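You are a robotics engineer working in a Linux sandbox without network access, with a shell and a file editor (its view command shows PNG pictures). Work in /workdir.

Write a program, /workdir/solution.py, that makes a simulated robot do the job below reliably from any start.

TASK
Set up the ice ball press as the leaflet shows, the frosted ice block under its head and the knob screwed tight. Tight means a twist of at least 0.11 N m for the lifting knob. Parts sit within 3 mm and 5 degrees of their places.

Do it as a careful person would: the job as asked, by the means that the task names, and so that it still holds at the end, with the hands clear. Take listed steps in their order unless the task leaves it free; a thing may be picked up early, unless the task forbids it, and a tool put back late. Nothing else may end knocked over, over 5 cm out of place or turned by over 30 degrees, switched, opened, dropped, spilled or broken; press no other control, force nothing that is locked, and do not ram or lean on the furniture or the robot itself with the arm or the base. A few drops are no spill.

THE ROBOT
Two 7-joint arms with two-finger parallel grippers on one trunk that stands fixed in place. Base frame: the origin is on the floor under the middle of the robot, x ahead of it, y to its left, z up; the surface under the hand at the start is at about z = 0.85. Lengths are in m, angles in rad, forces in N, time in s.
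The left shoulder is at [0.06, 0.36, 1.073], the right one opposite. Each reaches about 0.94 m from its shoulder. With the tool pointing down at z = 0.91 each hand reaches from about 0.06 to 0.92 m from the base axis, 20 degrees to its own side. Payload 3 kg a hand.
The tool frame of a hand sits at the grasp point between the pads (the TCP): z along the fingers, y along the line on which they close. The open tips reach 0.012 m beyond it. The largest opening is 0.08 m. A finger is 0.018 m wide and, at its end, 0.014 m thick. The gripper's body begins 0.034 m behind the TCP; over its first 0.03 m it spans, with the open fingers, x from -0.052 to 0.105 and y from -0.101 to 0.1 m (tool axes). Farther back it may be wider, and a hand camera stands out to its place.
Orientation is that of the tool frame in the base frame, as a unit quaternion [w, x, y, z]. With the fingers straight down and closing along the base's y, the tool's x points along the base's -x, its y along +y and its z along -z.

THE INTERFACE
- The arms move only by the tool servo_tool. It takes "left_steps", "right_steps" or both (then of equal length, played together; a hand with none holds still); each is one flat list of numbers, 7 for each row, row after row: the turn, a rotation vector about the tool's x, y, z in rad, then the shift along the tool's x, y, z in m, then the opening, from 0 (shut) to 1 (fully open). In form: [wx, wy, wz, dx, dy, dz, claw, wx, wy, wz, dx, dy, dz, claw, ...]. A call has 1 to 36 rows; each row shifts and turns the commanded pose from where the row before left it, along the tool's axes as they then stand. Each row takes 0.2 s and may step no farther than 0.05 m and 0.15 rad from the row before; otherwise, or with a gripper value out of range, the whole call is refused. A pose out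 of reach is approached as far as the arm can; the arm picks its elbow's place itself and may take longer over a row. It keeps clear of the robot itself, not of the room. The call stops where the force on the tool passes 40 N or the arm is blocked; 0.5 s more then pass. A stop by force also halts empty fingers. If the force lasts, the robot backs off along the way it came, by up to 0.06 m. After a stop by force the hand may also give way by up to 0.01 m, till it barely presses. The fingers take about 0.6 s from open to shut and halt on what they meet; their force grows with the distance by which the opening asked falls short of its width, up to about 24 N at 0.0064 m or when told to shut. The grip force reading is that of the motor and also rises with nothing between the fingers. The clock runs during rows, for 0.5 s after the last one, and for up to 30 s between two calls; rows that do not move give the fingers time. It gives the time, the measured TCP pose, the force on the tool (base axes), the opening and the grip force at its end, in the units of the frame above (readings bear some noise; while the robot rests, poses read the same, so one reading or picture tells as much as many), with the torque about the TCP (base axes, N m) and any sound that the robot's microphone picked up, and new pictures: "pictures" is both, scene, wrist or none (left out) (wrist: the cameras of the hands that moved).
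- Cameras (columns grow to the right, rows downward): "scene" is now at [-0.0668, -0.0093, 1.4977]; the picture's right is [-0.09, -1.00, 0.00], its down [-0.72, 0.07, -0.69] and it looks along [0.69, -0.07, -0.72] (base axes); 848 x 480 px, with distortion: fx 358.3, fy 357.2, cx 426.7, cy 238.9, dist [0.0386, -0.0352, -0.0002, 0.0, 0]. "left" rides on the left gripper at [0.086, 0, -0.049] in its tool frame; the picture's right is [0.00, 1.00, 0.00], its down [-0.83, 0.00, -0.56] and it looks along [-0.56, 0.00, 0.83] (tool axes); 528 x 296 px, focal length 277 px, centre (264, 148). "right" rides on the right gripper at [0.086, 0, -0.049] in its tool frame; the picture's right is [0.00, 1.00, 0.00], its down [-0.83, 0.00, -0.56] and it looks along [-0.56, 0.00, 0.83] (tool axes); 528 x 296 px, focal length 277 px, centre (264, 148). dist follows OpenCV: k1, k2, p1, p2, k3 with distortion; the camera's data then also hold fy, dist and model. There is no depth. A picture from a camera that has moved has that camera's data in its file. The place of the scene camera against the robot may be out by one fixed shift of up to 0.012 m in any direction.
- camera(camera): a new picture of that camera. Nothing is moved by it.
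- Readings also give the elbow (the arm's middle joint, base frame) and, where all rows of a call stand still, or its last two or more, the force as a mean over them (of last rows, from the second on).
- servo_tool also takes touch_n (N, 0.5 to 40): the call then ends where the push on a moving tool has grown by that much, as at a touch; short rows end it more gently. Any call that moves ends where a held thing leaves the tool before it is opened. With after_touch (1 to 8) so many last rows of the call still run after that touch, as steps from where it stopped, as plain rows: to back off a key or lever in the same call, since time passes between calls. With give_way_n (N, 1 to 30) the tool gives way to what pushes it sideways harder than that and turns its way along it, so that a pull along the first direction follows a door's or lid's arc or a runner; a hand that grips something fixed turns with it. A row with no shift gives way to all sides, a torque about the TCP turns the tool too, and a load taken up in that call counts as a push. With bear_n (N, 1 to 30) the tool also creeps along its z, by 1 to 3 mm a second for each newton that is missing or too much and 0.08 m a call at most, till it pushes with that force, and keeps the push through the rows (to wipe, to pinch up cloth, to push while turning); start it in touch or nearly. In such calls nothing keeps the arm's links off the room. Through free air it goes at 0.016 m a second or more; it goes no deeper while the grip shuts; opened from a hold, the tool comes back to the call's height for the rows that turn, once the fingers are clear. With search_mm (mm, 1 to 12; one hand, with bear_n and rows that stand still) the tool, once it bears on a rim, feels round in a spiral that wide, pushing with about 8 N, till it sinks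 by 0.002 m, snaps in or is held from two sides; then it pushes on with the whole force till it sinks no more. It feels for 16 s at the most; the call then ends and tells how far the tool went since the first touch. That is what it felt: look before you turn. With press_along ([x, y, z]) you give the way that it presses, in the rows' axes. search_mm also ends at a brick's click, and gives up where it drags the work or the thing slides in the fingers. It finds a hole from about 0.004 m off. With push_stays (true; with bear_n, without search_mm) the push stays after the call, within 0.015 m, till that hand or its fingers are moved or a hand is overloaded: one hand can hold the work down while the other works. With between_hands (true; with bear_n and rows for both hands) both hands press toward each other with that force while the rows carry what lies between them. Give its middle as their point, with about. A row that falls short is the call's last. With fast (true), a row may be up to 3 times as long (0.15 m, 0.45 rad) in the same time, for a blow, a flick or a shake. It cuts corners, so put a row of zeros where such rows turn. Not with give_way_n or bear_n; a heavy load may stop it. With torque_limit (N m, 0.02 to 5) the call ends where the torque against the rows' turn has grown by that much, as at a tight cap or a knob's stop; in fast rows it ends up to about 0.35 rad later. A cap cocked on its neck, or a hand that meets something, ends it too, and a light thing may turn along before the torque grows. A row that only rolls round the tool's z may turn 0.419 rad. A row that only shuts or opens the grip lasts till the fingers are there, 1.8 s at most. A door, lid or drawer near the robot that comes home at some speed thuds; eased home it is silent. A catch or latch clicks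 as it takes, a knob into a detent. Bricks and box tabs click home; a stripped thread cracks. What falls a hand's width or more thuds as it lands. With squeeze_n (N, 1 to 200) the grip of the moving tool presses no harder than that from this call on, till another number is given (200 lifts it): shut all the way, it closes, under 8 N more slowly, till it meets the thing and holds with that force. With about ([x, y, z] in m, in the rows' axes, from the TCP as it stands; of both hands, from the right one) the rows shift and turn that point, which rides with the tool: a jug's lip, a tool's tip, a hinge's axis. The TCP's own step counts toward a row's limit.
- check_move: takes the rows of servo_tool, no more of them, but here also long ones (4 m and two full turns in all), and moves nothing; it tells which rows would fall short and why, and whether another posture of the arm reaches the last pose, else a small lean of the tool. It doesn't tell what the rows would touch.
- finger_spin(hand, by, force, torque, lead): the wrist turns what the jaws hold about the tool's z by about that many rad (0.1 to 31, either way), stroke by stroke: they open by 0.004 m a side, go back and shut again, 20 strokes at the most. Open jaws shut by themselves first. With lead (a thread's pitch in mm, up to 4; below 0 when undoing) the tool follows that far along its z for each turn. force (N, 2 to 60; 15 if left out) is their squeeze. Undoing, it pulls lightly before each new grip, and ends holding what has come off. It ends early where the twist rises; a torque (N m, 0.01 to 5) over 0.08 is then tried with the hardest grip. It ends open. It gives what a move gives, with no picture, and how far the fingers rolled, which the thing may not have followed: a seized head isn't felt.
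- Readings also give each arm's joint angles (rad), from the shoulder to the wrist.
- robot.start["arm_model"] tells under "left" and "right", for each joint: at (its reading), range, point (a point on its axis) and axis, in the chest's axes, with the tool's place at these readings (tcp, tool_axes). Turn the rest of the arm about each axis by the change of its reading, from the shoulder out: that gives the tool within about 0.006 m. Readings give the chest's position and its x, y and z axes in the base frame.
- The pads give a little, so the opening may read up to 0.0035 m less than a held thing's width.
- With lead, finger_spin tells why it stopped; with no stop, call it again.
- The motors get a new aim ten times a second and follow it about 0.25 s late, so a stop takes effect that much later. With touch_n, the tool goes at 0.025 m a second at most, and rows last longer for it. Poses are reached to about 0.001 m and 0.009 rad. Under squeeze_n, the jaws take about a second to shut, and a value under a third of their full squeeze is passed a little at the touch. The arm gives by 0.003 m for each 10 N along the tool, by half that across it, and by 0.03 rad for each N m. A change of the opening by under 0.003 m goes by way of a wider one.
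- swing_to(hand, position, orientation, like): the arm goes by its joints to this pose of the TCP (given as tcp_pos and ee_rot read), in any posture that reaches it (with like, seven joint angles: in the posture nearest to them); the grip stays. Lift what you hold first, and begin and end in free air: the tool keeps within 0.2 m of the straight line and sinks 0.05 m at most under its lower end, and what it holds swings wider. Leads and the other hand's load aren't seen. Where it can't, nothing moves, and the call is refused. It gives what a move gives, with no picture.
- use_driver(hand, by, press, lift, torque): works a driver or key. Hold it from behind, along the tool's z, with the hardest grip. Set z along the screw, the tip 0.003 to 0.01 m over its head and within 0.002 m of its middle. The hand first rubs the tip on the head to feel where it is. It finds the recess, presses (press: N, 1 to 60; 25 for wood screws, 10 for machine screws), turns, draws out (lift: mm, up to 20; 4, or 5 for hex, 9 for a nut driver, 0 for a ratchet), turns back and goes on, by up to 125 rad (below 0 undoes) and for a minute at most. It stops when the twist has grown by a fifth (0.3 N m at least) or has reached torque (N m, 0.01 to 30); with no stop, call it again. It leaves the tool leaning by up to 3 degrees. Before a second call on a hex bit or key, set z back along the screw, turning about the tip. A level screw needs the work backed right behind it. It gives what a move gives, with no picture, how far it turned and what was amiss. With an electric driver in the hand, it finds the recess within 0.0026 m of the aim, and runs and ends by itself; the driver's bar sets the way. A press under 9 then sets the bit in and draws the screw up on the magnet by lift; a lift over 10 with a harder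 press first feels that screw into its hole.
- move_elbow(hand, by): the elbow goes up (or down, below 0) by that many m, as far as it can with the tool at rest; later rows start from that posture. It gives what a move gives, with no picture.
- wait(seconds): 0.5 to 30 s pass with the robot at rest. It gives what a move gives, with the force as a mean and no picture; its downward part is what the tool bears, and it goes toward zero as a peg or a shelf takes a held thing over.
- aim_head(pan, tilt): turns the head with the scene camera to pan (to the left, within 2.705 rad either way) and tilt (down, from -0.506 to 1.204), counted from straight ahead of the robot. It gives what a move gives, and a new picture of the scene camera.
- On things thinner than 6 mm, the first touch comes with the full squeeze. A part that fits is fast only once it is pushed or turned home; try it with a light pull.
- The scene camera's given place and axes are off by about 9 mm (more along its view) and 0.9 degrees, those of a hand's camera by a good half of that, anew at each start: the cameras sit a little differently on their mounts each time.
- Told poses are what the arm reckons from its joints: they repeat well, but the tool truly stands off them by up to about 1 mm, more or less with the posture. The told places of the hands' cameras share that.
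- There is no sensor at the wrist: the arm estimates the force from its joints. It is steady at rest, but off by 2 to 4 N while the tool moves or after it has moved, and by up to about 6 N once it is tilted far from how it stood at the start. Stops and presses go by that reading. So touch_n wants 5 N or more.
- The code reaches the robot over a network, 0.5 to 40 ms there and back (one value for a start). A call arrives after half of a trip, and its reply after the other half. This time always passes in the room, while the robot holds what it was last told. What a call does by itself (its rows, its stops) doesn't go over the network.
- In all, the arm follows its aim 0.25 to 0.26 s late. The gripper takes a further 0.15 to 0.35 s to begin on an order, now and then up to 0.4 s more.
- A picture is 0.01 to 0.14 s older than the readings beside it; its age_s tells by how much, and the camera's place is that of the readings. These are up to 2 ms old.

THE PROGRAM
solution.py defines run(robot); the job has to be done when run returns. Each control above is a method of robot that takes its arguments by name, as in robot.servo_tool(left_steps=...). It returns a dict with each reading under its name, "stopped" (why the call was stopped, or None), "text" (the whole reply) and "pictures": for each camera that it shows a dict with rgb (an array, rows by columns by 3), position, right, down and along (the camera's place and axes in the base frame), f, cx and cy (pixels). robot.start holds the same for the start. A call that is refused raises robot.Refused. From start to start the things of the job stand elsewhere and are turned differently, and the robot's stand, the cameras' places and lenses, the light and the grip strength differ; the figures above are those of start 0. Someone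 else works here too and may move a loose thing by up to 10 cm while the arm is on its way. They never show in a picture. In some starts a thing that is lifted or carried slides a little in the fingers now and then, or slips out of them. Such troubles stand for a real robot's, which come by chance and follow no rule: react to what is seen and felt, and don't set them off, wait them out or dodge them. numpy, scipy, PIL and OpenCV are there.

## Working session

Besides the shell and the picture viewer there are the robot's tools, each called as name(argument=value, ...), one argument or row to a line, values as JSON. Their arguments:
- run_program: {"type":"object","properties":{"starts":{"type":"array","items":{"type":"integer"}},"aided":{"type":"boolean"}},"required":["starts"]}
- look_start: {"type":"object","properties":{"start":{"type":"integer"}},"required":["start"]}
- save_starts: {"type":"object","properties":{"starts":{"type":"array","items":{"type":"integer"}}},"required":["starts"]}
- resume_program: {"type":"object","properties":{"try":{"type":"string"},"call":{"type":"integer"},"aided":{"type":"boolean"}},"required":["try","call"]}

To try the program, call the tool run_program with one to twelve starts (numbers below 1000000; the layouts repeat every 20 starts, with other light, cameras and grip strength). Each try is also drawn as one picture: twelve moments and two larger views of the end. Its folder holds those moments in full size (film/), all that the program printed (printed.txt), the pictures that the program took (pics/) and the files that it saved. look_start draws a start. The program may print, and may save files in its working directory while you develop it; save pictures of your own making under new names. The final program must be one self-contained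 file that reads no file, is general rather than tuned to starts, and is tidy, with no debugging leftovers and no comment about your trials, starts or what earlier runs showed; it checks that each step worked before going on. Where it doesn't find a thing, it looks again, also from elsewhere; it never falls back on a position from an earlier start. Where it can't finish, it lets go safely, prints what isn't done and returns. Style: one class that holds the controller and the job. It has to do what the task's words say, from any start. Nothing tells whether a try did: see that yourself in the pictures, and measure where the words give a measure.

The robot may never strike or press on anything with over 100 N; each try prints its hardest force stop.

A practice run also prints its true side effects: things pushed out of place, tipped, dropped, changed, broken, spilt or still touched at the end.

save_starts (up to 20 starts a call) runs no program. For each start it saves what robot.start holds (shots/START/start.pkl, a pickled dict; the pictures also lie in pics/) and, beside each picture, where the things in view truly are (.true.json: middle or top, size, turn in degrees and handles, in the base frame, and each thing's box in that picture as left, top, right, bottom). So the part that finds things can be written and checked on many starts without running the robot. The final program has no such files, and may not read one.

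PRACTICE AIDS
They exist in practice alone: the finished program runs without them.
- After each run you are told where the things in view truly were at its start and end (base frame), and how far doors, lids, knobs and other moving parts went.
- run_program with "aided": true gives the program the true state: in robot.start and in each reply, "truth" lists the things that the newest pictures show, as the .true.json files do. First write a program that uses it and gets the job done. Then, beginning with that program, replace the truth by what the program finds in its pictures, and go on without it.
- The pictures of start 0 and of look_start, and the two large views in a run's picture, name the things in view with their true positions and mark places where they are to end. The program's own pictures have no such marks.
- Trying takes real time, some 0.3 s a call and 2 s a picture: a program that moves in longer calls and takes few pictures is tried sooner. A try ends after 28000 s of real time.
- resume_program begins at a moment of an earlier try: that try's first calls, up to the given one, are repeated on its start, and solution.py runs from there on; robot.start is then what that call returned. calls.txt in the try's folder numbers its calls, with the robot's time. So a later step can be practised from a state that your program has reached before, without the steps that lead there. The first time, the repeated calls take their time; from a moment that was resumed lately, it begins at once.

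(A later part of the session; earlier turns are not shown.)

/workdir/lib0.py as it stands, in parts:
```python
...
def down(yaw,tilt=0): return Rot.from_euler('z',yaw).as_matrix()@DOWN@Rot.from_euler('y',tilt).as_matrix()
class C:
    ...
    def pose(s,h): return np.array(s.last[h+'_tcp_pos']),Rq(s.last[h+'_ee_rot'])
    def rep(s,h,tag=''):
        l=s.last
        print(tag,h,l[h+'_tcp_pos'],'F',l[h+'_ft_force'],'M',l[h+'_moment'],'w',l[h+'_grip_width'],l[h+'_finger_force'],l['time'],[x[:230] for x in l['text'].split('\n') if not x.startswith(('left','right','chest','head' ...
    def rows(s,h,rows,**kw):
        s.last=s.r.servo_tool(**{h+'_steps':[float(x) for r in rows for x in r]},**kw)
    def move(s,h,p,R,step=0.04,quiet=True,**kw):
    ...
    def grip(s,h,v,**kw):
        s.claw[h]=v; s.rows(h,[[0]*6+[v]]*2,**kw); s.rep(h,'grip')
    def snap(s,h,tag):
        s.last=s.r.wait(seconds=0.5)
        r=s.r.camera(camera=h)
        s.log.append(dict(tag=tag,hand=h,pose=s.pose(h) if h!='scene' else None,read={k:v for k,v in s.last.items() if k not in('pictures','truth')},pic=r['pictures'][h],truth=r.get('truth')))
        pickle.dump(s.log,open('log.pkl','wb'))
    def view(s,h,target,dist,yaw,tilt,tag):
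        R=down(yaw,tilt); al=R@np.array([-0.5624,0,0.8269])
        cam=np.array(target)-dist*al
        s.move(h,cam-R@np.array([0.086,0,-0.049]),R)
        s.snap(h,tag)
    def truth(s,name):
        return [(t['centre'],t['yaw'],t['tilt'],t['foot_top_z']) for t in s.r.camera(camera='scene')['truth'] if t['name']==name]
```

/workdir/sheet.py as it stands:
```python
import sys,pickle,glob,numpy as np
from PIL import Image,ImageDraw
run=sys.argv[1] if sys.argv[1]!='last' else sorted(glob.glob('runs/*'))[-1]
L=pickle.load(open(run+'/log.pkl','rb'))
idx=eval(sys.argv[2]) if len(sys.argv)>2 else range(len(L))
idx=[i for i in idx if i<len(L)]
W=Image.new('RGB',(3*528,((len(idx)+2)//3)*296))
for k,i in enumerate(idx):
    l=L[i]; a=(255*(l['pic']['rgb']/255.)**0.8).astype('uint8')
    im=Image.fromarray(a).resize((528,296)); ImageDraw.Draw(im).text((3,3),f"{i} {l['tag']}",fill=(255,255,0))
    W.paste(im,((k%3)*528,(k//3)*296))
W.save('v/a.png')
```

View /workdir/v/a.png

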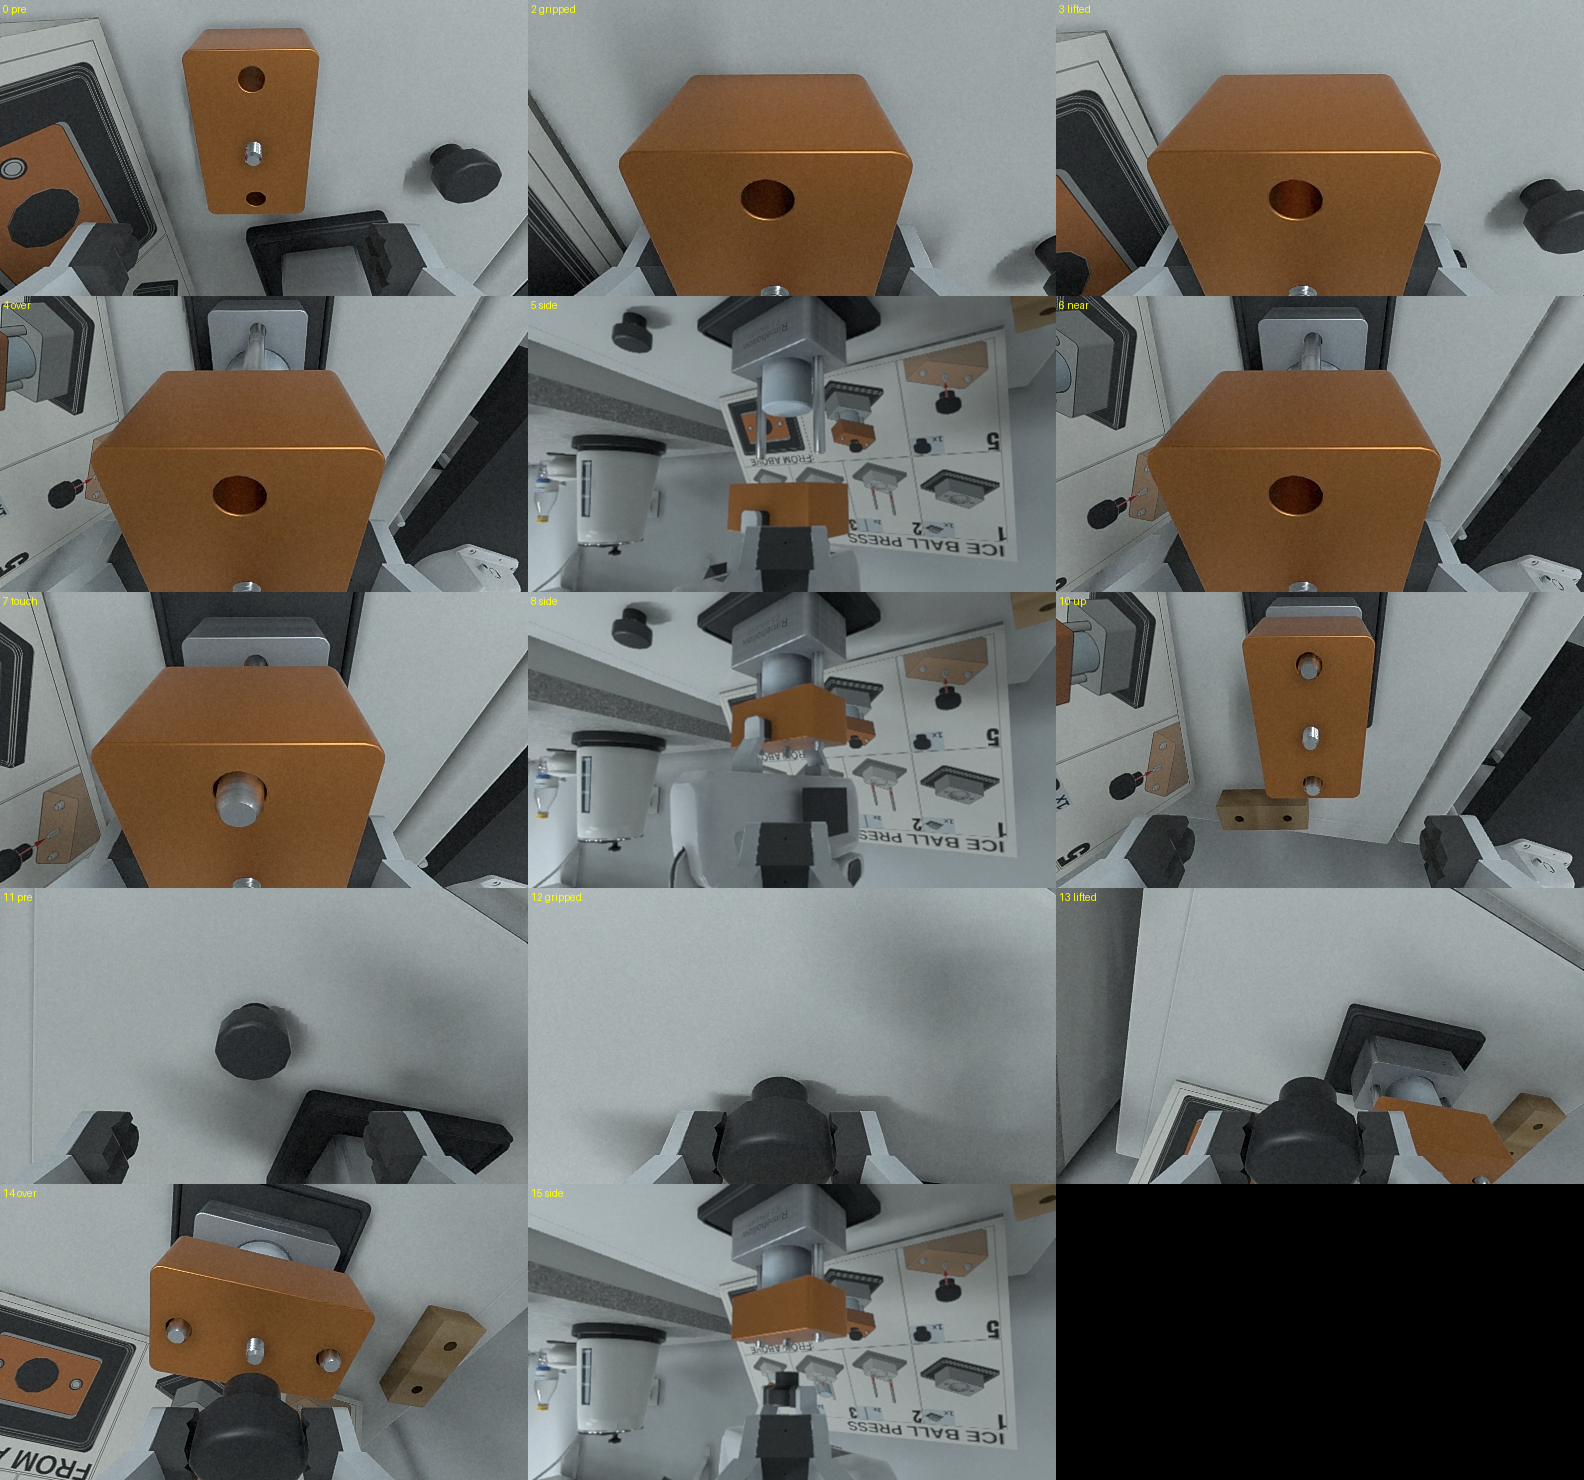

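```bash
cd /workdir; tail -1 runs/008_start0/calls.txt; cp lib0.py solution.py; cat >> solution.py <<'EOF'
def run(robot):
    c=C(robot); h='right'
    B=np.array([0.567,-0.0595,0.906]); R=down(np.radians(26))
    for i in range(3): c.move(h,B+[0,0,0.12],R,step=0.02,quiet=False)
    c.snap(h,'near')
    c.rows(h,[[0,0,0,0,0,0.003,0]]*8,touch_n=5); c.rep(h,'touch'); c.snap(h,'touch')
    print(c.truth('lifting knob'))
    for i in range(4):
        c.last=robot.finger_spin(hand=h,by=12.5,lead=1.25,torque=0.2); c.rep(h,'spin'); c.snap(h,'spin')
        print(c.last['right_ee_rot'],c.truth('lifting knob'),c.truth('press head'))
    c.grip(h,1)
    p,R=c.pose(h); c.move(h,p+[0,0,0.06],R); c.snap(h,'up'); c.snap('left','side')
EOF
```

```text
171 152.3 s camera
```

resume_program(
  try="runs/008_start0",
  call=171,
  aided=true,
)

```text
start 0: the program ran to its end; ended at 343 s after 35 calls; force stops 0; side effects: none; picture: runs/009_start0/film.png
truly, at the start (base frame, m): ice press base middle [0.567, -0.059, 0.878], turned -78.0 degrees; guide rod middle [0.563, 0.139, 0.913], turned -77.0 degrees; guide rod middle [0.621, 0.152, 0.913], turned -77.0 degrees; frosted ice block middle [0.447, 0.078, 0.872], turned -124.0 degrees; press head middle [0.629, -0.23, 0.876], turned -89.0 degrees; lifting knob middle [0.495, -0.196, 0.865], turned 86.0 degrees; rod holder middle [0.592, 0.145, 0.865], turned -77.0 degrees; mug middle [0.448, -0.5, 0.957], turned -120.0 degrees; kettle lid middle [0.709, -0.565, 1.125], turned to -0.0 degrees (shut 0.0, open 82.0); leaflet middle [0.792, -0.068, 0.983], turned -86.0 degrees; kettle middle [0.708, -0.593, 1.024], turned -90.0 degrees; kettle base middle [0.708, -0.562, 0.921], turned -90.0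 degrees; kettle switch middle [0.611, -0.617, 0.948], turned to 0.0 degrees (shut 0.0, open 14.0)
truly, at the end (base frame, m): ice press base middle [0.567, -0.059, 0.878], turned -78.0 degrees; guide rod middle [0.574, -0.095, 0.937], turned -69.0 degrees; guide rod middle [0.56, -0.025, 0.937], turned -78.0 degrees; frosted ice block middle [0.567, -0.059, 0.925], turned -125.0 degrees; press head middle [0.567, -0.061, 0.97], turned -79.0 degrees; lifting knob middle [0.567, -0.061, 1.001], turned 84.0 degrees; leaflet middle [0.792, -0.068, 0.983], turned -86.0 degrees; rod holder middle [0.592, 0.145, 0.865], turned -77.0 degrees
truly, parts that move: kettle lid turns from 0 (shut) to 82 (open) degrees: -0 at the start, -0 to -0 on the way, -0 at the end; kettle switch turns from 0 (shut) to 14 (open) degrees: 0 at the start, 0 to 0 on the way, 0 at the end
right err [-1.3  1.   0.2] [ 0.0004 -0.0019  0.0022] None [0.1, 0.7, 0.1] 153.8
right err [ 0.8 -0.2  0. ] [ 0.0024 -0.0015  0.0022] None [0.1, 1.1, -0.1] 154.6
right err [-0.2 -0.1  0.1] [ 0.0005 -0.0019 -0.008 ] None [-0.2, 0.6, -0.5] 155.3
touch right [0.5666, -0.0596, 1.0184] F [-0.7, 0.3, 0.0] M [-0.01, -0.08, 0.09] w 0.0343 24.1 157.7 ["stopped in row 4 (right hand): the force on the tool changed by as much as was asked; the commanded pose now lies on the row's line, as far along as the tool got"]
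[([0.567, -0.06, 1.009], 86.0, 0, [0.994, 1.024])]
spin right [0.5666, -0.0599, 1.0165] F [-1.1, 0.6, -1.1] M [0.07, -0.15, 0.02] w 0.0537 0.1 211.4 ['fingers rolled: 12.497', 'strokes: 6']
[-0.002, -0.257, 0.966, 0.005] [([0.567, -0.06, 1.006], 90.0, 0, [0.991, 1.021])] [([0.567, -0.06, 0.97], -81.0, 0, [0.944, 0.997])]
spin right [0.5668, -0.0603, 1.0153] F [-1.6, 0.2, -0.4] M [-0.06, -0.13, 0.11] w 0.0537 0.0 266.6 ['fingers rolled: 12.497', 'strokes: 6']
[-0.002, -0.286, 0.958, 0.005] [([0.567, -0.06, 1.004], 95.0, 0, [0.989, 1.019])] [([0.567, -0.06, 0.97], -81.0, 0, [0.944, 0.997])]
spin right [0.5672, -0.0602, 1.0137] F [0.9, -0.3, -0.1] M [-0.01, 0.1, 0.14] w 0.0534 0.1 322.0 ['fingers rolled: 12.497', 'strokes: 6']
[-0.003, -0.313, 0.95, 0.004] [([0.567, -0.06, 1.001], 99.0, 0, [0.986, 1.016])] [([0.567, -0.06, 0.97], -81.0, 0, [0.944, 0.997])]
spin right [0.5671, -0.0605, 1.0135] F [0.1, 0.0, -0.4] M [0.05, 0.11, 0.02] w 0.0527 0.1 337.1 ['fingers rolled: 0.314', 'strokes: 2', 'stopped: the twist at the wrist rose to the torque asked for']
[-0.004, -0.145, 0.989, 0.005] [([0.567, -0.061, 1.001], 84.0, 0, [0.986, 1.016])] [([0.567, -0.061, 0.97], -79.0, 0, [0.944, 0.997])]
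grip right [0.5671, -0.0605, 1.0135] F [0.1, 0.1, -0.5] M [0.07, 0.11, -0.04] w 0.0796 0.0 339.5 []
```

```bash
cd /workdir; ls . runs; python3 sheet.py runs/009_start0 "[0,1,2,5,6,7]"
```

```text
.:
lib0.py
pics
runs
sheet.py
shots
solution.py
start0
v

runs:
003_start0
004_start0
005_start0
006_start0
007_start0
008_start0
009_start0
```

View /workdir/v/a.png

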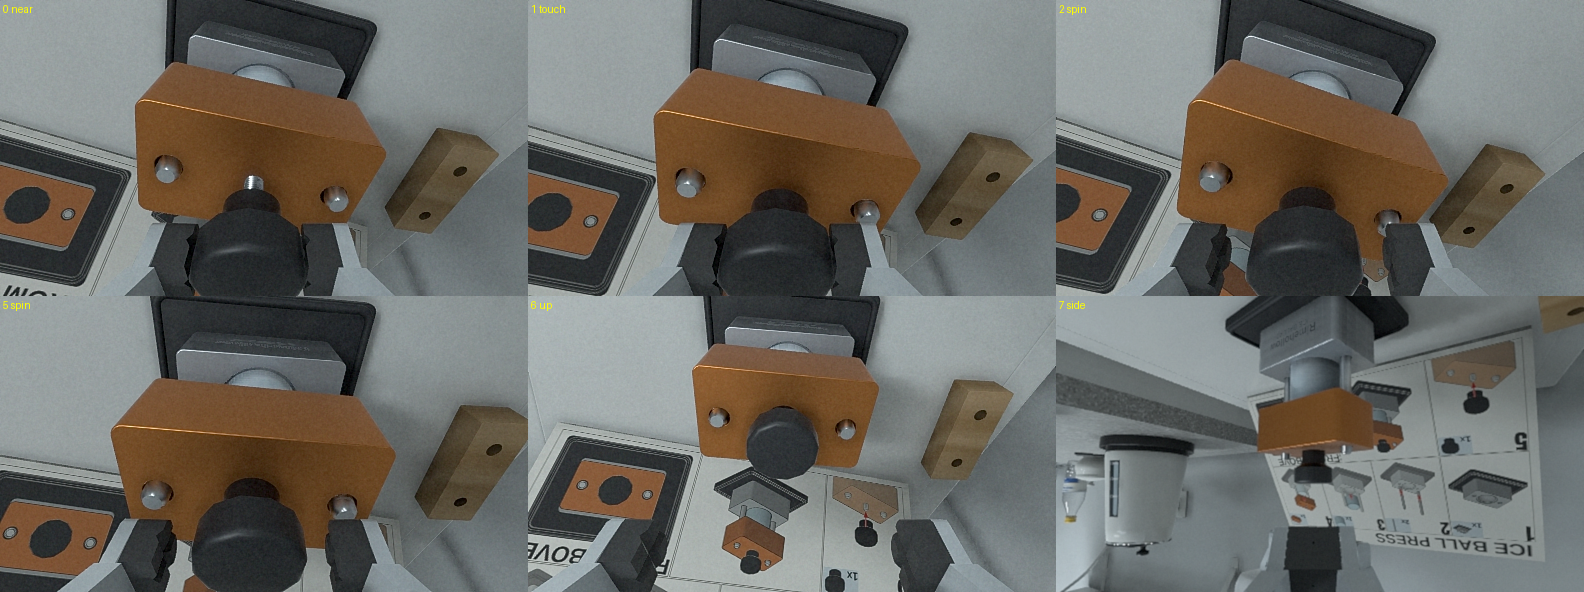

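```bash
cd /workdir; grep -n spin runs/009_start0/calls.txt; cp lib0.py solution.py; cat >> solution.py <<'EOF'
def run(robot):
    c=C(robot); h='right'
    def st():
        T={t['name']:t for t in robot.camera(camera='right')['truth']}
        return [(n[:6],T[n]['centre'],T[n]['yaw']) for n in ('lifting knob','press head','ice press base') if n in T]
    print(st())
    for t in (0.06,0.11,0.15,0.2,0.25,0.3,0.4,0.5):
        r=c.last=robot.finger_spin(hand=h,by=3,lead=1.25,torque=t)
        print(t,[x[:70] for x in r['text'].split('\n') if not x.startswith(('left','right','chest','head','time'))],st())
    print([k for k in r if not k.startswith(('left','right'))],r['stopped'])
    c.grip(h,0)
    for sg in (1,-1):
        o=[]
        for i in range(12 if sg>0 else 24):
            c.rows(h,[[0,0,sg*0.012,0,0,0,0]]); o.append((c.last['right_joint angles'][6],c.last['right_moment'][2]))
            if abs(o[-1][1])>0.6: break
        print(o,st())
EOF
```

```text
181:181 211.4 s finger_spin
186:186 266.6 s finger_spin
191:191 322.0 s finger_spin
196:196 337.1 s finger_spin
```

resume_program(
  try="runs/009_start0",
  call=191,
  aided=true,
)

```text
start 0: the program ran to its end; ended at 489 s after 48 calls; force stops 0; side effects: press knob is still touched; picture: runs/010_start0/film.png
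truly, at the start (base frame, m): ice press base middle [0.567, -0.059, 0.878], turned -78.0 degrees; guide rod middle [0.563, 0.139, 0.913], turned -77.0 degrees; guide rod middle [0.621, 0.152, 0.913], turned -77.0 degrees; frosted ice block middle [0.447, 0.078, 0.872], turned -124.0 degrees; press head middle [0.629, -0.23, 0.876], turned -89.0 degrees; lifting knob middle [0.495, -0.196, 0.865], turned 86.0 degrees; rod holder middle [0.592, 0.145, 0.865], turned -77.0 degrees; mug middle [0.448, -0.5, 0.957], turned -120.0 degrees; kettle lid middle [0.709, -0.565, 1.125], turned to -0.0 degrees (shut 0.0, open 82.0); leaflet middle [0.792, -0.068, 0.983], turned -86.0 degrees; kettle middle [0.708, -0.593, 1.024], turned -90.0 degrees; kettle base middle [0.708, -0.562, 0.921], turned -90.0 degrees; kettle switch middle [0.611, -0.617, 0.948], turned to 0.0 degrees (shut 0.0, open 14.0)
truly, at the end (base frame, m): ice press base middle [0.567, -0.059, 0.878], turned -78.0 degrees; guide rod middle [0.576, -0.094, 0.937], turned -66.0 degrees; guide rod middle [0.558, -0.024, 0.937], turned -89.0 degrees; frosted ice block middle [0.567, -0.059, 0.925], turned -125.0 degrees; press head middle [0.567, -0.059, 0.97], turned -74.0 degrees; lifting knob middle [0.567, -0.059, 1.001], turned 95.0 degrees; leaflet middle [0.792, -0.068, 0.983], turned -86.0 degrees; rod holder middle [0.592, 0.145, 0.865], turned -77.0 degrees; mug middle [0.448, -0.5, 0.957], turned -120.0 degrees
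truly, parts that move: kettle lid turns from 0 (shut) to 82 (open) degrees: -0 at the start, -0 to -0 on the way, -0 at the end; kettle switch turns from 0 (shut) to 14 (open) degrees: 0 at the start, 0 to 0 on the way, 0 at the end
pped: the twist at the wrist rose to the torque asked for'] [('liftin', [0.566, -0.06, 1.001], 84.0), ('press ', [0.566, -0.06, 0.97], -80.0), ('ice pr', [0.567, -0.059, 0.878], -78.0)]
0.15 ['fingers rolled: 0.035', 'strokes: 2', 'stopped: the twist at the wrist rose to the torque asked for'] [('liftin', [0.567, -0.06, 1.001], 84.0), ('press ', [0.567, -0.06, 0.97], -79.0), ('ice pr', [0.567, -0.059, 0.878], -78.0)]
0.2 ['fingers rolled: 0.035', 'strokes: 2', 'stopped: the twist at the wrist rose to the torque asked for'] [('liftin', [0.567, -0.06, 1.001], 86.0), ('press ', [0.567, -0.06, 0.97], -78.0), ('ice pr', [0.567, -0.059, 0.878], -78.0)]
0.25 ['fingers rolled: 0.157', 'strokes: 2', 'stopped: the twist at the wrist rose to the torque asked for'] [('liftin', [0.567, -0.06, 1.001], 83.0), ('press ', [0.567, -0.06, 0.97], -80.0), ('ice pr', [0.567, -0.059, 0.878], -78.0)]
0.3 ['fingers rolled: 0.384', 'strokes: 2', 'stopped: the twist at the wrist rose to the torque asked for'] [('liftin', [0.567, -0.06, 1.001], 82.0), ('press ', [0.567, -0.06, 0.97], -81.0), ('ice pr', [0.567, -0.059, 0.878], -78.0)]
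0.4 ['fingers rolled: 3.002', 'strokes: 3'] [('liftin', [0.567, -0.06, 1.001], 82.0), ('press ', [0.567, -0.06, 0.97], -82.0), ('ice pr', [0.567, -0.059, 0.878], -78.0)]
0.5 ['fingers rolled: 2.443', 'strokes: 4', 'stopped: it turns too hard, or the strokes slip, at about 0.45 N m'] [('liftin', [0.567, -0.06, 1.001], 82.0), ('press ', [0.567, -0.06, 0.97], -82.0), ('ice pr', [0.567, -0.059, 0.878], -78.0)]
['stopped', 'text', 'time', 'chest position', 'chest axes', 'head pan, tilt', 'fingers rolled', 'strokes', 'truth', 'pictures'] it turns too hard, or the strokes slip, at about 0.45 N m
grip right [0.5668, -0.0593, 1.014] F [-0.6, -0.2, -0.7] M [0.1, -0.06, 0.03] w 0.0343 23.9 468.8 []
[(0.885, 0.27), (0.89, 0.38), (0.897, 0.48), (0.911, 0.62)] [('liftin', [0.567, -0.059, 1.001], 81.0), ('press ', [0.567, -0.059, 0.97], -83.0), ('ice pr', [0.567, -0.059, 0.878], -78.0)]
[(0.906, 0.32), (0.902, 0.14), (0.888, 0.07), (0.874, 0.08), (0.867, 0.11), (0.85, -0.01), (0.843, 0.06), (0.829, 0.03), (0.815, 0.04), (0.808, 0.12), (0.792, 0.03), (0.784, 0.05), (0.771, 0.14), (0.757, 0.07), (0.749, -0.09), (0.737, 0.0), (0.724, 0.03), (0.71, 0.0), (0.705, -0.16), (0.689, -0.13), (0.677, 0.01), (0.665, 0.04), (0.651, -0.01), (0.644, -0.07)] [('liftin', [0.567, -0.059, 1.001], 95.0), ('press ', [0.567, -0.059, 0.97], -74.0), ('ice pr', [0.567, -0.059, 0.878], -78.0)]
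```

```bash
cd /workdir
cat > p1_geom.py <<'EOF'
"""Sets up the ice ball press: guide rods, ice block, head, and the knob screwed tight.

Every part is found by laying its known shape over the edges in the pictures. The hand
cameras are first calibrated on the press base; each part is then measured on the table,
measured again in the fingers, lowered by touch, and checked in its place.
"""
from types import SimpleNamespace as Record

import cv2
import numpy as np
from scipy.spatial import ConvexHull
from scipy.spatial.transform import Rotation

# ---------------------------------------------------------------- poses (4 x 4 matrices)

UP = np.array([0.0, 0.0, 1.0])
DOWN = np.diag([-1.0, 1.0, -1.0])


def pose(position=(0, 0, 0), axes=np.eye(3)):
    T = np.eye(4)
    T[:3, :3], T[:3, 3] = axes, position
    return T


def turn(vector):
    return cv2.Rodrigues(np.array(vector, float))[0]


def turn_between(a, b):
    """The rotation vector, in the axes of pose a, that turns a into b."""
    return Rotation.from_matrix(a[:3, :3].T @ b[:3, :3]).as_rotvec()


def upright(x, y, z, yaw=0.0):
    return pose((x, y, z), turn((0, 0, yaw)))


def hand_pose(position, yaw, pitch=0.0):
    """Fingers down; at yaw 0 the hand's camera is on the robot's side."""
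    return pose(position, turn((0, 0, yaw)) @ DOWN @ turn((0, pitch, 0)))


def nudged(T, step):
    """T after a shift step[:3] and a turn step[3:] in its own axes."""
    return T @ pose(step[:3], turn(step[3:6]))


def shifted(T, shift):
    return pose(shift) @ T


def raised(T, height):
    return shifted(T, height * UP)


def placed(T, points):
    return np.asarray(points) @ T[:3, :3].T + T[:3, 3]


def inverse(T):
    return pose(-T[:3, :3].T @ T[:3, 3], T[:3, :3].T)


def yaw_of(T):
    return np.arctan2(T[1, 0], T[0, 0])


def tilt_of(T):
    return np.arccos(np.clip(T[2, 2], -1, 1))


def wrapped(angle, period=2 * np.pi):
    return (angle + period / 2) % period - period / 2


def apart(a, b):
    """The level distance between two poses."""
    return np.linalg.norm(a[:2, 3] - b[:2, 3])


# ---------------------------------------------------------------- shapes

def ring(radius, z, x=0.0, corners=32):
    a = np.arange(corners) * 2 * np.pi / corners
    return np.c_[x + radius * np.cos(a), radius * np.sin(a), np.full(corners, z)]


def plate(length, width, radius, z):
    """The outline of a rectangle with rounded corners."""
    points = []
    for k, (sx, sy) in enumerate(((1, 1), (-1, 1), (-1, -1), (1, -1))):
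        for a in (k + np.linspace(0, 1, 5)) * np.pi / 2:
            points.append((sx * (length / 2 - radius) + radius * np.cos(a),
                           sy * (width / 2 - radius) + radius * np.sin(a), z))
    return np.array(points)


def solid(*layers):
    """The convex body around some point sets."""
    points = np.vstack(layers)
    planes = ConvexHull(points).equations
    _, first = np.unique(planes.round(5), axis=0, return_index=True)
    return Record(points=points, planes=planes[first])


def box(xs, ys, zs):
    return solid([(x, y, z) for x in xs for y in ys for z in zs])


def shape(solids, outlines=(), lines=()):
    """Bodies, the silhouettes (body number, look) and the flat closed lines (points, look).

    The look tells how the inside of an edge differs from its outside.
    """
    return Record(solids=solids, outlines=outlines, lines=lines)

EOF
cat > p3_see.py <<'EOF'

# ---------------------------------------------------------------- pictures

def make_view(picture, mount=np.eye(4)):
    """A picture without distortion, with its camera's pose as told and as corrected."""
    rgb = np.asarray(picture["rgb"], np.float32)
    focal = np.array([picture["f"], picture.get("fy", picture["f"])], float)
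    centre = np.array([picture["cx"], picture["cy"]], float) - 0.5
    if picture.get("dist") is not None:
        K = np.array([[focal[0], 0, centre[0]], [0, focal[1], centre[1]], [0, 0, 1]])
        rgb = cv2.undistort(rgb, K, np.array(picture["dist"], float))
    u, _, v = np.linalg.svd(np.array([picture[k] for k in ("right", "down", "along")], float).T)
    told = pose(picture["position"], u @ v)
    gray = rgb.mean(2)
    ratio = np.log((rgb[..., 0] + 1) / (rgb[..., 2] + 1))
    plain = (gray > np.percentile(gray, 40)) & (ratio < np.percentile(ratio, 10) + 0.35)
    white = np.median(rgb[plain if plain.any() else gray >= 0], axis=0) + 1
    rgb = rgb / white
    return Record(rgb=rgb, gray=rgb.mean(2), warm=rgb[..., 0] - rgb[..., 2], focal=focal,
                  centre=centre, size=np.array(gray.shape[::-1]), told=told, camera=told @ mount,
                  covers=[])


def project(view, points, camera=None):
    local = placed(inverse(view.camera if camera is None else camera), points)
    return local[..., :2] / np.maximum(local[..., 2:], 0.005) * view.focal + view.centre


def on_level(view, pixel, z):
    """Where the ray through a pixel meets the level plane at height z."""
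    ray = view.camera[:3, :3] @ np.r_[(np.asarray(pixel) - view.centre) / view.focal, 1]
    return view.camera[:3, 3] + ray * (z - view.camera[2, 3]) / min(ray[2], -1e-3)


def sample(image, pixels):
    flat = np.asarray(pixels, np.float32).reshape(-1, 2)
    rows = np.resize(flat, (len(flat) // 1024 + 1, 1024, 2))
    values = cv2.remap(image, rows, None, cv2.INTER_LINEAR, borderMode=cv2.BORDER_REPLICATE)
    return values.ravel()[:len(flat)].reshape(pixels.shape[:-1])


def behind(body, T, eye, points, margin):
    """Which points a body at pose T, grown by the margin, hides from the eye."""
    eye, points = placed(inverse(T), eye), placed(inverse(T), points)
    height = body.planes[:, :3] @ eye + body.planes[:, 3] - margin
    slope = (points - eye) @ body.planes[:, :3].T
    share = -height / np.where(np.abs(slope) < 1e-12, 1e-12, slope)
    enter = np.where(slope < 0, share, 0).max(1)
    leave = np.where(slope >= 0, share, 1).min(1)
    return enter < np.minimum(leave, 1)


def along_loop(view, T, loop, spacing):
    """Evenly spaced points of a closed line, with their outward normals in the picture."""
    loop = np.vstack([loop, loop[:1]])
    pixels = project(view, placed(T, loop))
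    sides = np.diff(pixels, axis=0)
    lengths = np.linalg.norm(sides, axis=1) + 1e-9
    ends = np.r_[0, np.cumsum(lengths)]
    count = int(np.clip(ends[-1] / spacing, 12, 400))
    at = (np.arange(count) + 0.5) * ends[-1] / count
    k = np.searchsorted(ends, at) - 1
    points = loop[k] + (loop[k + 1] - loop[k]) * ((at - ends[k]) / lengths[k])[:, None]
    sense = np.sign(np.sum(pixels[:-1, 0] * pixels[1:, 1] - pixels[1:, 0] * pixels[:-1, 1]))
    return points, sense * sides[k, ::-1] * (1, -1) / lengths[k, None]


def visible_edges(view, form, T, spacing=3.0):
    """The edge points of a shape at pose T that the camera should see."""
    eye = view.camera[:3, 3]
    loops = [(points, look, None) for points, look in form.lines]
    for k, look in form.outlines:
        corners = form.solids[k].points
        pixels = project(view, placed(T, corners)).astype(np.float32)
        loops.append((corners[cv2.convexHull(pixels, returnPoints=False)[:, 0]], look, k))
    found = []
    for number, (loop, look, own) in enumerate(loops):
        points, normals = along_loop(view, T, loop, spacing)
        world = placed(T, points)
        pixels = project(view, world)
        keep = np.all((pixels > 3) & (pixels < view.size - 4), axis=1)
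        for k, body in enumerate(form.solids):
            if k != own:
                keep &= ~behind(body, T, eye, world, -0.0004)
            if k != own and own is not None and (k, look) in form.outlines:
                keep &= ~behind(body, T, eye, 2 * world - eye, 0.0)
        for body, at in view.covers:
            keep &= ~behind(body, at, eye, world, 0.0015)
        found.append((points[keep], normals[keep], np.full(keep.sum(), look),
                      np.full(keep.sum(), number)))
    points, normals, looks, numbers = (np.concatenate(column) for column in zip(*found))
    return Record(points=points, normals=normals, looks=looks, loops=numbers)


def contrast(looks, gray, warm):
    """How strongly steps in brightness and warmth (inside less outside) bear out the looks."""
    looks = looks.reshape(looks.shape + (1,) * (gray.ndim - 1))
    return np.select([looks == DARK, looks == WARM, looks == COOL],
                     [-gray, warm, 0.5 * np.abs(gray) - 2 * warm], np.hypot(gray, warm))


def find_edges(view, edges, T, reach):
    """Looks across each edge point, up to reach pixels, for the edge in the picture."""
    pixels = project(view, placed(T, edges.points))
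    offsets = np.arange(-reach - 1.5, reach + 1.6, 0.5)
    sideways = edges.normals[:, ::-1] * (1, -1)
    grid = (pixels[:, None, None] + offsets[:, None, None] * edges.normals[:, None, None]
            + np.array([-1.0, 0.0, 1.0])[:, None] * sideways[:, None, None])
    gray, warm = (sample(image, grid).mean(2) for image in (view.gray, view.warm))
    strength = contrast(edges.looks, gray[:, :-4] - gray[:, 4:], warm[:, :-4] - warm[:, 4:])
    offsets, middle = offsets[3:-3], strength[:, 1:-1]
    peaks = (middle >= strength[:, :-2]) & (middle > strength[:, 2:])
    merit = np.where(peaks, middle, 0) * np.exp(-0.5 * (offsets / reach) ** 2)
    rows, best = np.arange(len(pixels)), merit.argmax(1)
    a, b, c = (strength[rows, best + k] for k in range(3))
    offset = offsets[best] + 0.25 * np.clip((c - a) / np.maximum(2 * b - a - c, 1e-6), -1, 1)
    weight = np.clip((merit[rows, best] - FAINT) / (3 * FAINT), 0, 1)
    return pixels + offset[:, None] * edges.normals, weight


def solve(misses, weights, start, spread, scale):
    """Robust least squares: pixel misses(x) against a prior of the given spread about zero."""
    x, free = start.copy(), np.flatnonzero(spread)
    for _ in range(4):
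        miss = misses(x)
        slopes = np.array([(misses(x + 1e-5 * np.eye(len(x))[k]) - miss) / 1e-5 for k in free])
        weighted = slopes * weights / (1 + (miss / scale) ** 2) ** 2
        prior = 1 / spread[free] ** 2
        x[free] -= np.linalg.solve(weighted @ slopes.T + np.diag(prior),
                                   weighted @ miss + prior * x[free])
    return x


def misfit(view, edges, found, T, camera=None):
    return ((project(view, placed(T, edges.points), camera) - found) * edges.normals).sum(1)


def agreement(view, form, T):
    """The share of a shape's visible edge points that the picture shows, and their number."""
    edges = visible_edges(view, form, T)
    if len(edges.points) < 10:
        return 0.0, 0
    found, weight = find_edges(view, edges, T, 2.5)
    return np.mean((np.abs(misfit(view, edges, found, T)) < 1.2) & (weight > 0.2)), len(found)


def fit(view, form, guess, spread, reaches=(6, 4, 2.5, 2.5)):
    """The pose near the guess, within the spread in its own axes, that suits the picture."""
    x = np.zeros(6)
    for reach in reaches:
        T = nudged(guess, x)
        edges = visible_edges(view, form, T)
        if len(edges.points) < 10:
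            break
        found, weight = find_edges(view, edges, T, reach)
        x = solve(lambda x: misfit(view, edges, found, nudged(guess, x)), weight, x,
                  np.array(spread), 0.5 * reach)
    return nudged(guess, x)


def slide_match(view, form, guess, radius, yaws=(0.0,)):
    """The best level shift (up to radius) and turn of a shape by the contrast on its edges."""
    distance = np.linalg.norm(guess[:3, 3] - view.camera[:3, 3])
    step = max(1.5 * distance / view.focal[0], radius / 18)
    blur = 0.6 * step * view.focal[0] / distance
    gray, warm = (cv2.GaussianBlur(image, (0, 0), blur) for image in (view.gray, view.warm))
    line = np.arange(-int(radius / step), int(radius / step) + 1) * step
    shifts = np.array([(x, y, 0) for x in line for y in line if np.hypot(x, y) <= radius])
    best = (-1.0, guess)
    for yaw in yaws:
        T = pose(guess[:3, 3], turn((0, 0, yaw)) @ guess[:3, :3])
        edges = visible_edges(view, form, T, 5.0)
        if len(edges.points) < 10:
            continue
        pixels = project(view, placed(T, edges.points)[:, None] + shifts)
        across = 1.5 * blur * edges.normals[:, None]
        steps = (sample(image, pixels - across) - sample(image, pixels + across)
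                 for image in (gray, warm))
        scores = np.tanh(contrast(edges.looks, *steps) / (8 * FAINT)).mean(0)
        if scores.max() > best[0]:
            best = (scores.max(), shifted(T, shifts[scores.argmax()]))
    return best[1]

EOF
cat > dims.py <<'EOF'
import pickle,sys
exec(open('p1_geom.py').read()); DARK,WARM,COOL,ANY=range(4); FAINT=0.015
exec(open('p3_see.py').read())
from scipy.optimize import least_squares
np.set_printoptions(suppress=True,precision=4,linewidth=200)
L=pickle.load(open('runs/004_start0/log.pkl','rb'))
for l in L[:8]:
    v=make_view(l['pic']); R=v.told[:3,:3]@np.array([[0,-.8269,-.5624],[1,0,0],[0,-.5624,.8269]]).T
    print(R.T@(v.told[:3,3]-l['pose'][0]),end=' ')
def base(d): return shape([solid(plate(d[5],d[6],d[7],0),plate(d[5],d[6],d[7],d[8])),solid(plate(d[0],d[1],d[2],0.004),plate(d[0],d[1],d[2],0.056))],[(0,DARK)],[(plate(d[0],d[1],d[2],.056),ANY),(ring(d[4],.056,d[3]),DARK),(ring(d[4],.056,-d[3]),DARK),(ring(d[9],.056),ANY)])
def head(d): return shape([solid(plate(d[0],d[1],d[2],0),plate(d[0],d[1],d[2],d[5]))],[(0,WARM)],[(ring(d[4],d[5],d[3]),DARK),(ring(d[4],d[5],-d[3]),DARK)])
def holder(d): return shape([solid(plate(d[0],d[1],d[2],0),plate(d[0],d[1],d[2],d[3]))],[(0,WARM)])
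def ice(d): return shape([solid(ring(d[0]-d[2],0),ring(d[0],d[2]),ring(d[0],d[1]-d[2]),ring(d[0]-d[2],d[1]))],[(0,COOL)],[(ring(d[0]-d[2],d[1]),ANY)])
def knob(d): return shape([solid(ring(d[0],d[1],0,12),ring(d[0],d[2]-d[4],0,12),ring(d[0]-d[4],d[2],0,12)),solid(ring(d[3],0),ring(d[3],d[1]))],[(0,DARK),(1,DARK)])
def fitdims(maker,d0,T0,idx,mount,freemount):
    V=[make_view(L[i]['pic']) for i in idx]; x=np.r_[np.zeros(3),mount,d0]; d0=np.array(d0)
    for v in V: v.covers=[(box((-.011,.011),(s*.04,s*.066),(-.034,.012)),pose(*L[i]['pose'])) for s in (1,-1) for i in [idx[V.index(v) if False else [id(w) for w in V].index(id(v))]]]
    def un(x): return nudged(T0,np.r_[x[0],x[1],0,0,0,x[2]]),nudged(np.eye(4),x[3:9]),x[9:]
    for it,reach in enumerate((8,6,4,3,2.5,2.5)):
        T,M,d=un(x); obs=[]
        for v in V:
            v.camera=v.told@M; Tv=T if it or not freemount else slide_match(v,maker(d),T,0.012)
            e=visible_edges(v,maker(d),Tv); f,w=find_edges(v,e,Tv,reach); obs.append((e,f,w))
        def res(x):
            T,M,d=un(x); F=maker(d); r=[]
            for v,(e,f,w) in zip(V,obs):
                loops=[project(v,placed(T,p),v.told@M) for p,_ in F.lines]+[cv2.convexHull(project(v,placed(T,F.solids[k].points),v.told@M).astype('float32'))[:,0] for k,_ in F.outlines]
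                r.append(np.array([cv2.pointPolygonTest(loops[k].astype('float32'),tuple(map(float,p)),True) for k,p in zip(e.loops,f)])*np.sqrt(w))
            return np.r_[np.concatenate(r),(x[9:]-d0)/0.002,(x[3:9]-mount)/(0.01 if freemount else 1e-5)]
        s=least_squares(lambda y:res((y-1)*0.1),x/0.1+1,loss='cauchy',f_scale=reach/5,diff_step=3e-4,max_nfev=8); x=(s.x-1)*0.1
    T,M,d=un(x); print('\n',maker.__name__,T[:3,3],np.degrees(yaw_of(T)),'mount',x[3:9],'dims mm',np.round(d*1000,1),'med',np.median(np.abs(s.fun)))
    return x[3:9]
ml=fitdims(base,[.1,.066,.005,.036,.0055,.152,.118,.006,.009,.025],upright(.567,-.059,.85,np.radians(-78)),range(7),np.zeros(6),True)
fitdims(holder,[.044,.11,.002,.03],upright(.592,.145,.85,np.radians(-77)),[0,7,8,9],ml,False)
fitdims(ice,[.024,.044,.0015],upright(.447,.078,.85),[5,9,10,11],ml,False)
mr=fitdims(head,[.098,.058,.004,.036,.006,.042],upright(.629,-.23,.85,np.radians(-89)),[12,13,14,15,17],np.zeros(6),True)
fitdims(knob,[.018,.014,.03,.009,.001],upright(.495,-.196,.85,np.radians(86)),[15,16,17],mr,False)
fitdims(knob,[.018,.014,.03,.009,.001],upright(.495,-.196,.85,np.radians(86+15)),[15,16,17],mr,False)
EOF
time python3 dims.py
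```

```text
[ 0.0848 -0.0002 -0.0491] [ 0.0853 -0.     -0.0489] [ 0.0855  0.0004 -0.049 ] [ 0.0855 -0.0003 -0.049 ] [ 0.0856 -0.0001 -0.0495] [ 0.0853  0.0001 -0.0495] [ 0.0859  0.0008 -0.0491] [ 0.0852 -0.0001 -0.0491] 
 base [ 0.5672 -0.0593  0.85  ] -78.29114532669954 mount [ 0.0015  0.0038  0.0012 -0.0008  0.0039  0.0013] dims mm [ 98.   65.1   5.1  36.    5.2 148.8 114.9   5.5  11.2  25.3] med 0.16679618798385273

 holder [0.593  0.1449 0.85  ] -77.20377166676805 mount [ 0.0015  0.0038  0.0012 -0.0008  0.0039  0.0013] dims mm [ 42.9 109.2   1.6  30.2] med 0.228359447058707

 ice [0.4477 0.0778 0.85  ] -5.638897957773011 mount [ 0.0015  0.0038  0.0012 -0.0008  0.0039  0.0013] dims mm [23.9 42.9  0. ] med 0.34890198388654703

 head [ 0.6288 -0.2313  0.85  ] -88.72727646151 mount [ 0.0049  0.0054  0.0052 -0.0084 -0.0101  0.0017] dims mm [96.9 57.2  4.8 35.9 -5.7 40.9] med 0.13343234457429887

 knob [ 0.4945 -0.193   0.85  ] 86.00009303116995 mount [ 0.0092  0.0054  0.0052 -0.0084 -0.0101  0.0017] dims mm [17.5 15.6 29.6 10.5  1.4] med 0.17441330084381726

 knob [ 0.4944 -0.1973  0.85  ] 85.4532251434013 mount [ 0.0049  0.0054  0.0052 -0.0084 -0.0101  0.0017] dims mm [17.4 15.7 29.6 10.5  1.4] med 0.15909132356587297
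real	0m10.983s
user	0m14.492s
sys	0m0.196s
```

```bash
cd /workdir; cat > p2_parts.py <<'EOF'

DARK, WARM, COOL, ANY = range(4)
FAINT = 0.015            # the weakest step in brightness that counts as an edge

# The parts, each with its origin in the middle of its foot (m).
BLOCK_TOP, SEAT, HOLE_FOOT, HOLE_SPAN = 0.056, 0.053, 0.032, 0.036
ROD_LENGTH, ROD_RADIUS = 0.11, 0.005
HOLDER_TOP, HOLDER_FOOT, HOLDER_SPAN = 0.03, 0.008, 0.03
ICE_HEIGHT, ICE_RADIUS = 0.044, 0.024
HEAD_HEIGHT, HEAD_WIDTH, HEAD_RECESS, STUD_TOP = 0.042, 0.058, 0.003, 0.053
KNOB_HEIGHT, KNOB_WIDTH, THREAD_PITCH = 0.03, 0.0345, 1.25


def prism(length, width, radius, low, high, bevel=0.0005):
    inner = (length - 2 * bevel, width - 2 * bevel, radius - bevel)
    return solid(plate(*inner, low), plate(length, width, radius, low + bevel),
                 plate(length, width, radius, high - bevel), plate(*inner, high))


def cylinder(radius, low, high, bevel, corners=32):
    return solid(*(ring(r, z, 0, corners) for r, z in (
        (radius - bevel, low), (radius, low + bevel), (radius, high - bevel), (radius - bevel, high))))


SHAPES = {
    "base": shape(
        [prism(0.1492, 0.1153, 0.0055, 0, 0.0115), prism(0.098, 0.065, 0.005, 0.005, BLOCK_TOP)],
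        [(0, DARK)],
        [(plate(0.098, 0.065, 0.005, BLOCK_TOP), ANY), (ring(0.0253, BLOCK_TOP), ANY),
         (ring(0.0053, BLOCK_TOP, HOLE_SPAN), DARK), (ring(0.0053, BLOCK_TOP, -HOLE_SPAN), DARK)]),
    "holder": shape([prism(0.1096, 0.0434, 0.002, 0, HOLDER_TOP)], [(0, WARM)]),
    "rod": shape([cylinder(ROD_RADIUS, 0, ROD_LENGTH, 0.001, 24)], [(0, ANY)]),
    "ice": shape([cylinder(ICE_RADIUS, 0, ICE_HEIGHT, 0.001)], [(0, COOL)],
                 [(ring(ICE_RADIUS - 0.0004, ICE_HEIGHT - 0.0005), ANY)]),
    "head": shape(
        [prism(0.098, HEAD_WIDTH, 0.005, 0, HEAD_HEIGHT, 0.0008),
         cylinder(0.004, HEAD_HEIGHT, STUD_TOP, 0.0008, 16)],
        [(0, WARM)],
        [(ring(0.0059, HEAD_HEIGHT, x), DARK) for x in (HOLE_SPAN, -HOLE_SPAN)]),
    "knob": shape([cylinder(0.0175, 0.0145, KNOB_HEIGHT, 0.0015, 12),
                   cylinder(0.0105, 0, 0.0155, 0.0004)], [(0, DARK), (1, DARK)]),
}

# The hand camera's axes in the tool frame.
CAMERA_AXES = np.array([[0, -0.8269, -0.5624], [1, 0, 0], [0, -0.5624, 0.8269]])
CAMERA = pose((0.086, 0, -0.049), CAMERA_AXES / np.linalg.norm(CAMERA_AXES, axis=0))
EOF
cat > dev.py <<'EOF'
import pickle,sys,glob,json,time
for f in ('p1_geom.py','p2_parts.py','p3_see.py'): exec(open('/workdir/'+f).read())
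np.set_printoptions(suppress=True,precision=4,linewidth=200)
def draw(v,items,k=2,box=None):
    im=np.clip((v.rgb/1.5)**0.8*255,0,255).astype('uint8'); im=cv2.resize(im,None,fx=k,fy=k,interpolation=cv2.INTER_CUBIC)
    for form,T in items:
        e=visible_edges(v,form,T)
        if not len(e.points): continue
        f,w=find_edges(v,e,T,2.5); ok=(np.abs(misfit(v,e,f,T))<1.2)&(w>.2)
        for p,o in zip(project(v,placed(T,e.points)),ok): cv2.circle(im,tuple(np.round((p+.5)*k-.5).astype(int).tolist()),1 if k>1 else 0,(0,255,0) if o else (255,0,0),-1)
    return im if box is None else im[box[1]*k:box[3]*k,box[0]*k:box[2]*k]
def sheet(ims,cols,name='v/a.png'):
    h=max(i.shape[0] for i in ims); w=max(i.shape[1] for i in ims); W=np.zeros((h*((len(ims)+cols-1)//cols),w*cols,3),'uint8')
    for k,i in enumerate(ims): W[k//cols*h:k//cols*h+i.shape[0],k%cols*w:k%cols*w+i.shape[1]]=i
    cv2.imwrite('/workdir/'+name,W[...,::-1])
EOF
cat > t1.py <<'EOF'
exec(open('dev.py').read())
L=pickle.load(open('runs/004_start0/log.pkl','rb'))[:7]+[l for l in pickle.load(open('runs/006_start0/log.pkl','rb'))[4:7]]
for mode in 'ab':
    V=[make_view(l['pic']) for l in L]
    diff=[]
    for v,l in zip(V,L):
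        R=v.told[:3,:3]@CAMERA[:3,:3].T; alt=pose(l['pose'][0],R)@CAMERA; diff.append(alt[:3,3]-v.told[:3,3])
        if mode=='b': v.told=alt
    T0=upright(.567,-.059,.85,np.radians(-78)); x=np.zeros(12); x[:6]=[0.0015,0.0038,0.0012,-0.0008,0.0039,0.0013]
    for reach in (4,3,2.5,2.5):
        obs=[]
        for v in V:
            v.camera=nudged(v.told,x[:6]); T=nudged(T0,x[6:]); e=visible_edges(v,SHAPES['base'],T); obs.append((e,*find_edges(v,e,T,reach)))
        mis=lambda x:np.concatenate([misfit(v,e,f,nudged(T0,x[6:]),nudged(v.told,x[:6])) for v,(e,f,w) in zip(V,obs)])
        x=solve(mis,np.concatenate([o[2] for o in obs]),x,np.array([.005]*3+[.01]*3+[.02,.02,.002,0,0,.1]),reach/2)
    print(mode,x,np.median(np.abs(mis(x))))
    T=nudged(T0,x[6:])
    for v,d in zip(V,diff):
        v.camera=nudged(v.told,x[:6]); Tv=fit(v,SHAPES['base'],T,[.01,.01,.01,0,0,.1],(3,2.5,2.5))
        print(np.round((Tv[:3,3]-T[:3,3])*1000,2),np.round(np.degrees(yaw_of(Tv)-yaw_of(T)),2),np.round(d*1000,2),round(agreement(v,SHAPES['base'],Tv)[0],2))
EOF
python3 t1.py
```

```text
a [ 0.0014  0.0041  0.001   0.0003  0.0051 -0.004   0.0003  0.0002  0.0001  0.      0.      0.0003] 0.23935522359263575
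[ 0.46 -0.09 -0.54] -0.04 [-1.19  0.22 -0.09] 1.0
[-0.04 -0.15 -0.07] 0.06 [-0.7   0.01  0.1 ] 0.99
[-0.15  0.1   0.26] -0.0 [-0.68 -0.01  0.01] 1.0
[-0.09  0.06  0.  ] -0.05 [-0.6 -0.1  0. ] 0.99
[0.02 0.14 0.12] 0.03 [-0.61 -0.   -0.27] 0.97
[-0.15  0.11  0.05] -0.03 [-0.8  -0.22 -0.14] 0.97
[ 0.09 -0.02 -0.06] 0.0 [-0.8  -0.03 -0.12] 0.99
[-0.2  -0.25  0.26] -0.03 [-0.69  0.01 -0.11] 0.99
[-0.02 -0.09 -0.01] -0.01 [-0.85 -0.18  0.03] 0.97
[ 0.2  -0.02  0.  ] -0.02 [-1.05  0.03 -0.17] 0.98
b [ 0.0016  0.0038  0.0011 -0.0008  0.0039 -0.0002  0.0002 -0.0005 -0.0001  0.      0.     -0.0038] 0.23218407357811754
[ 0.09  0.07 -0.53] -0.05 [-1.19  0.22 -0.09] 1.0
[-0.02 -0.08  0.07] 0.07 [-0.7   0.01  0.1 ] 0.99
[-0.08  0.13  0.32] 0.02 [-0.68 -0.01  0.01] 0.99
[ 0.02 -0.01  0.04] -0.06 [-0.6 -0.1  0. ] 0.99
[ 0.06  0.13 -0.06] 0.03 [-0.61 -0.   -0.27] 0.97
[-0.22 -0.17 -0.  ] -0.02 [-0.8  -0.22 -0.14] 0.97
[ 0.01 -0.08 -0.1 ] 0.01 [-0.8  -0.03 -0.12] 0.98
[-0.03 -0.11  0.3 ] -0.03 [-0.69  0.01 -0.11] 0.99
[-0.01 -0.16  0.09] -0.04 [-0.85 -0.18  0.03] 0.93
[-0.01  0.08 -0.09] -0.03 [-1.05  0.03 -0.17] 0.98
```

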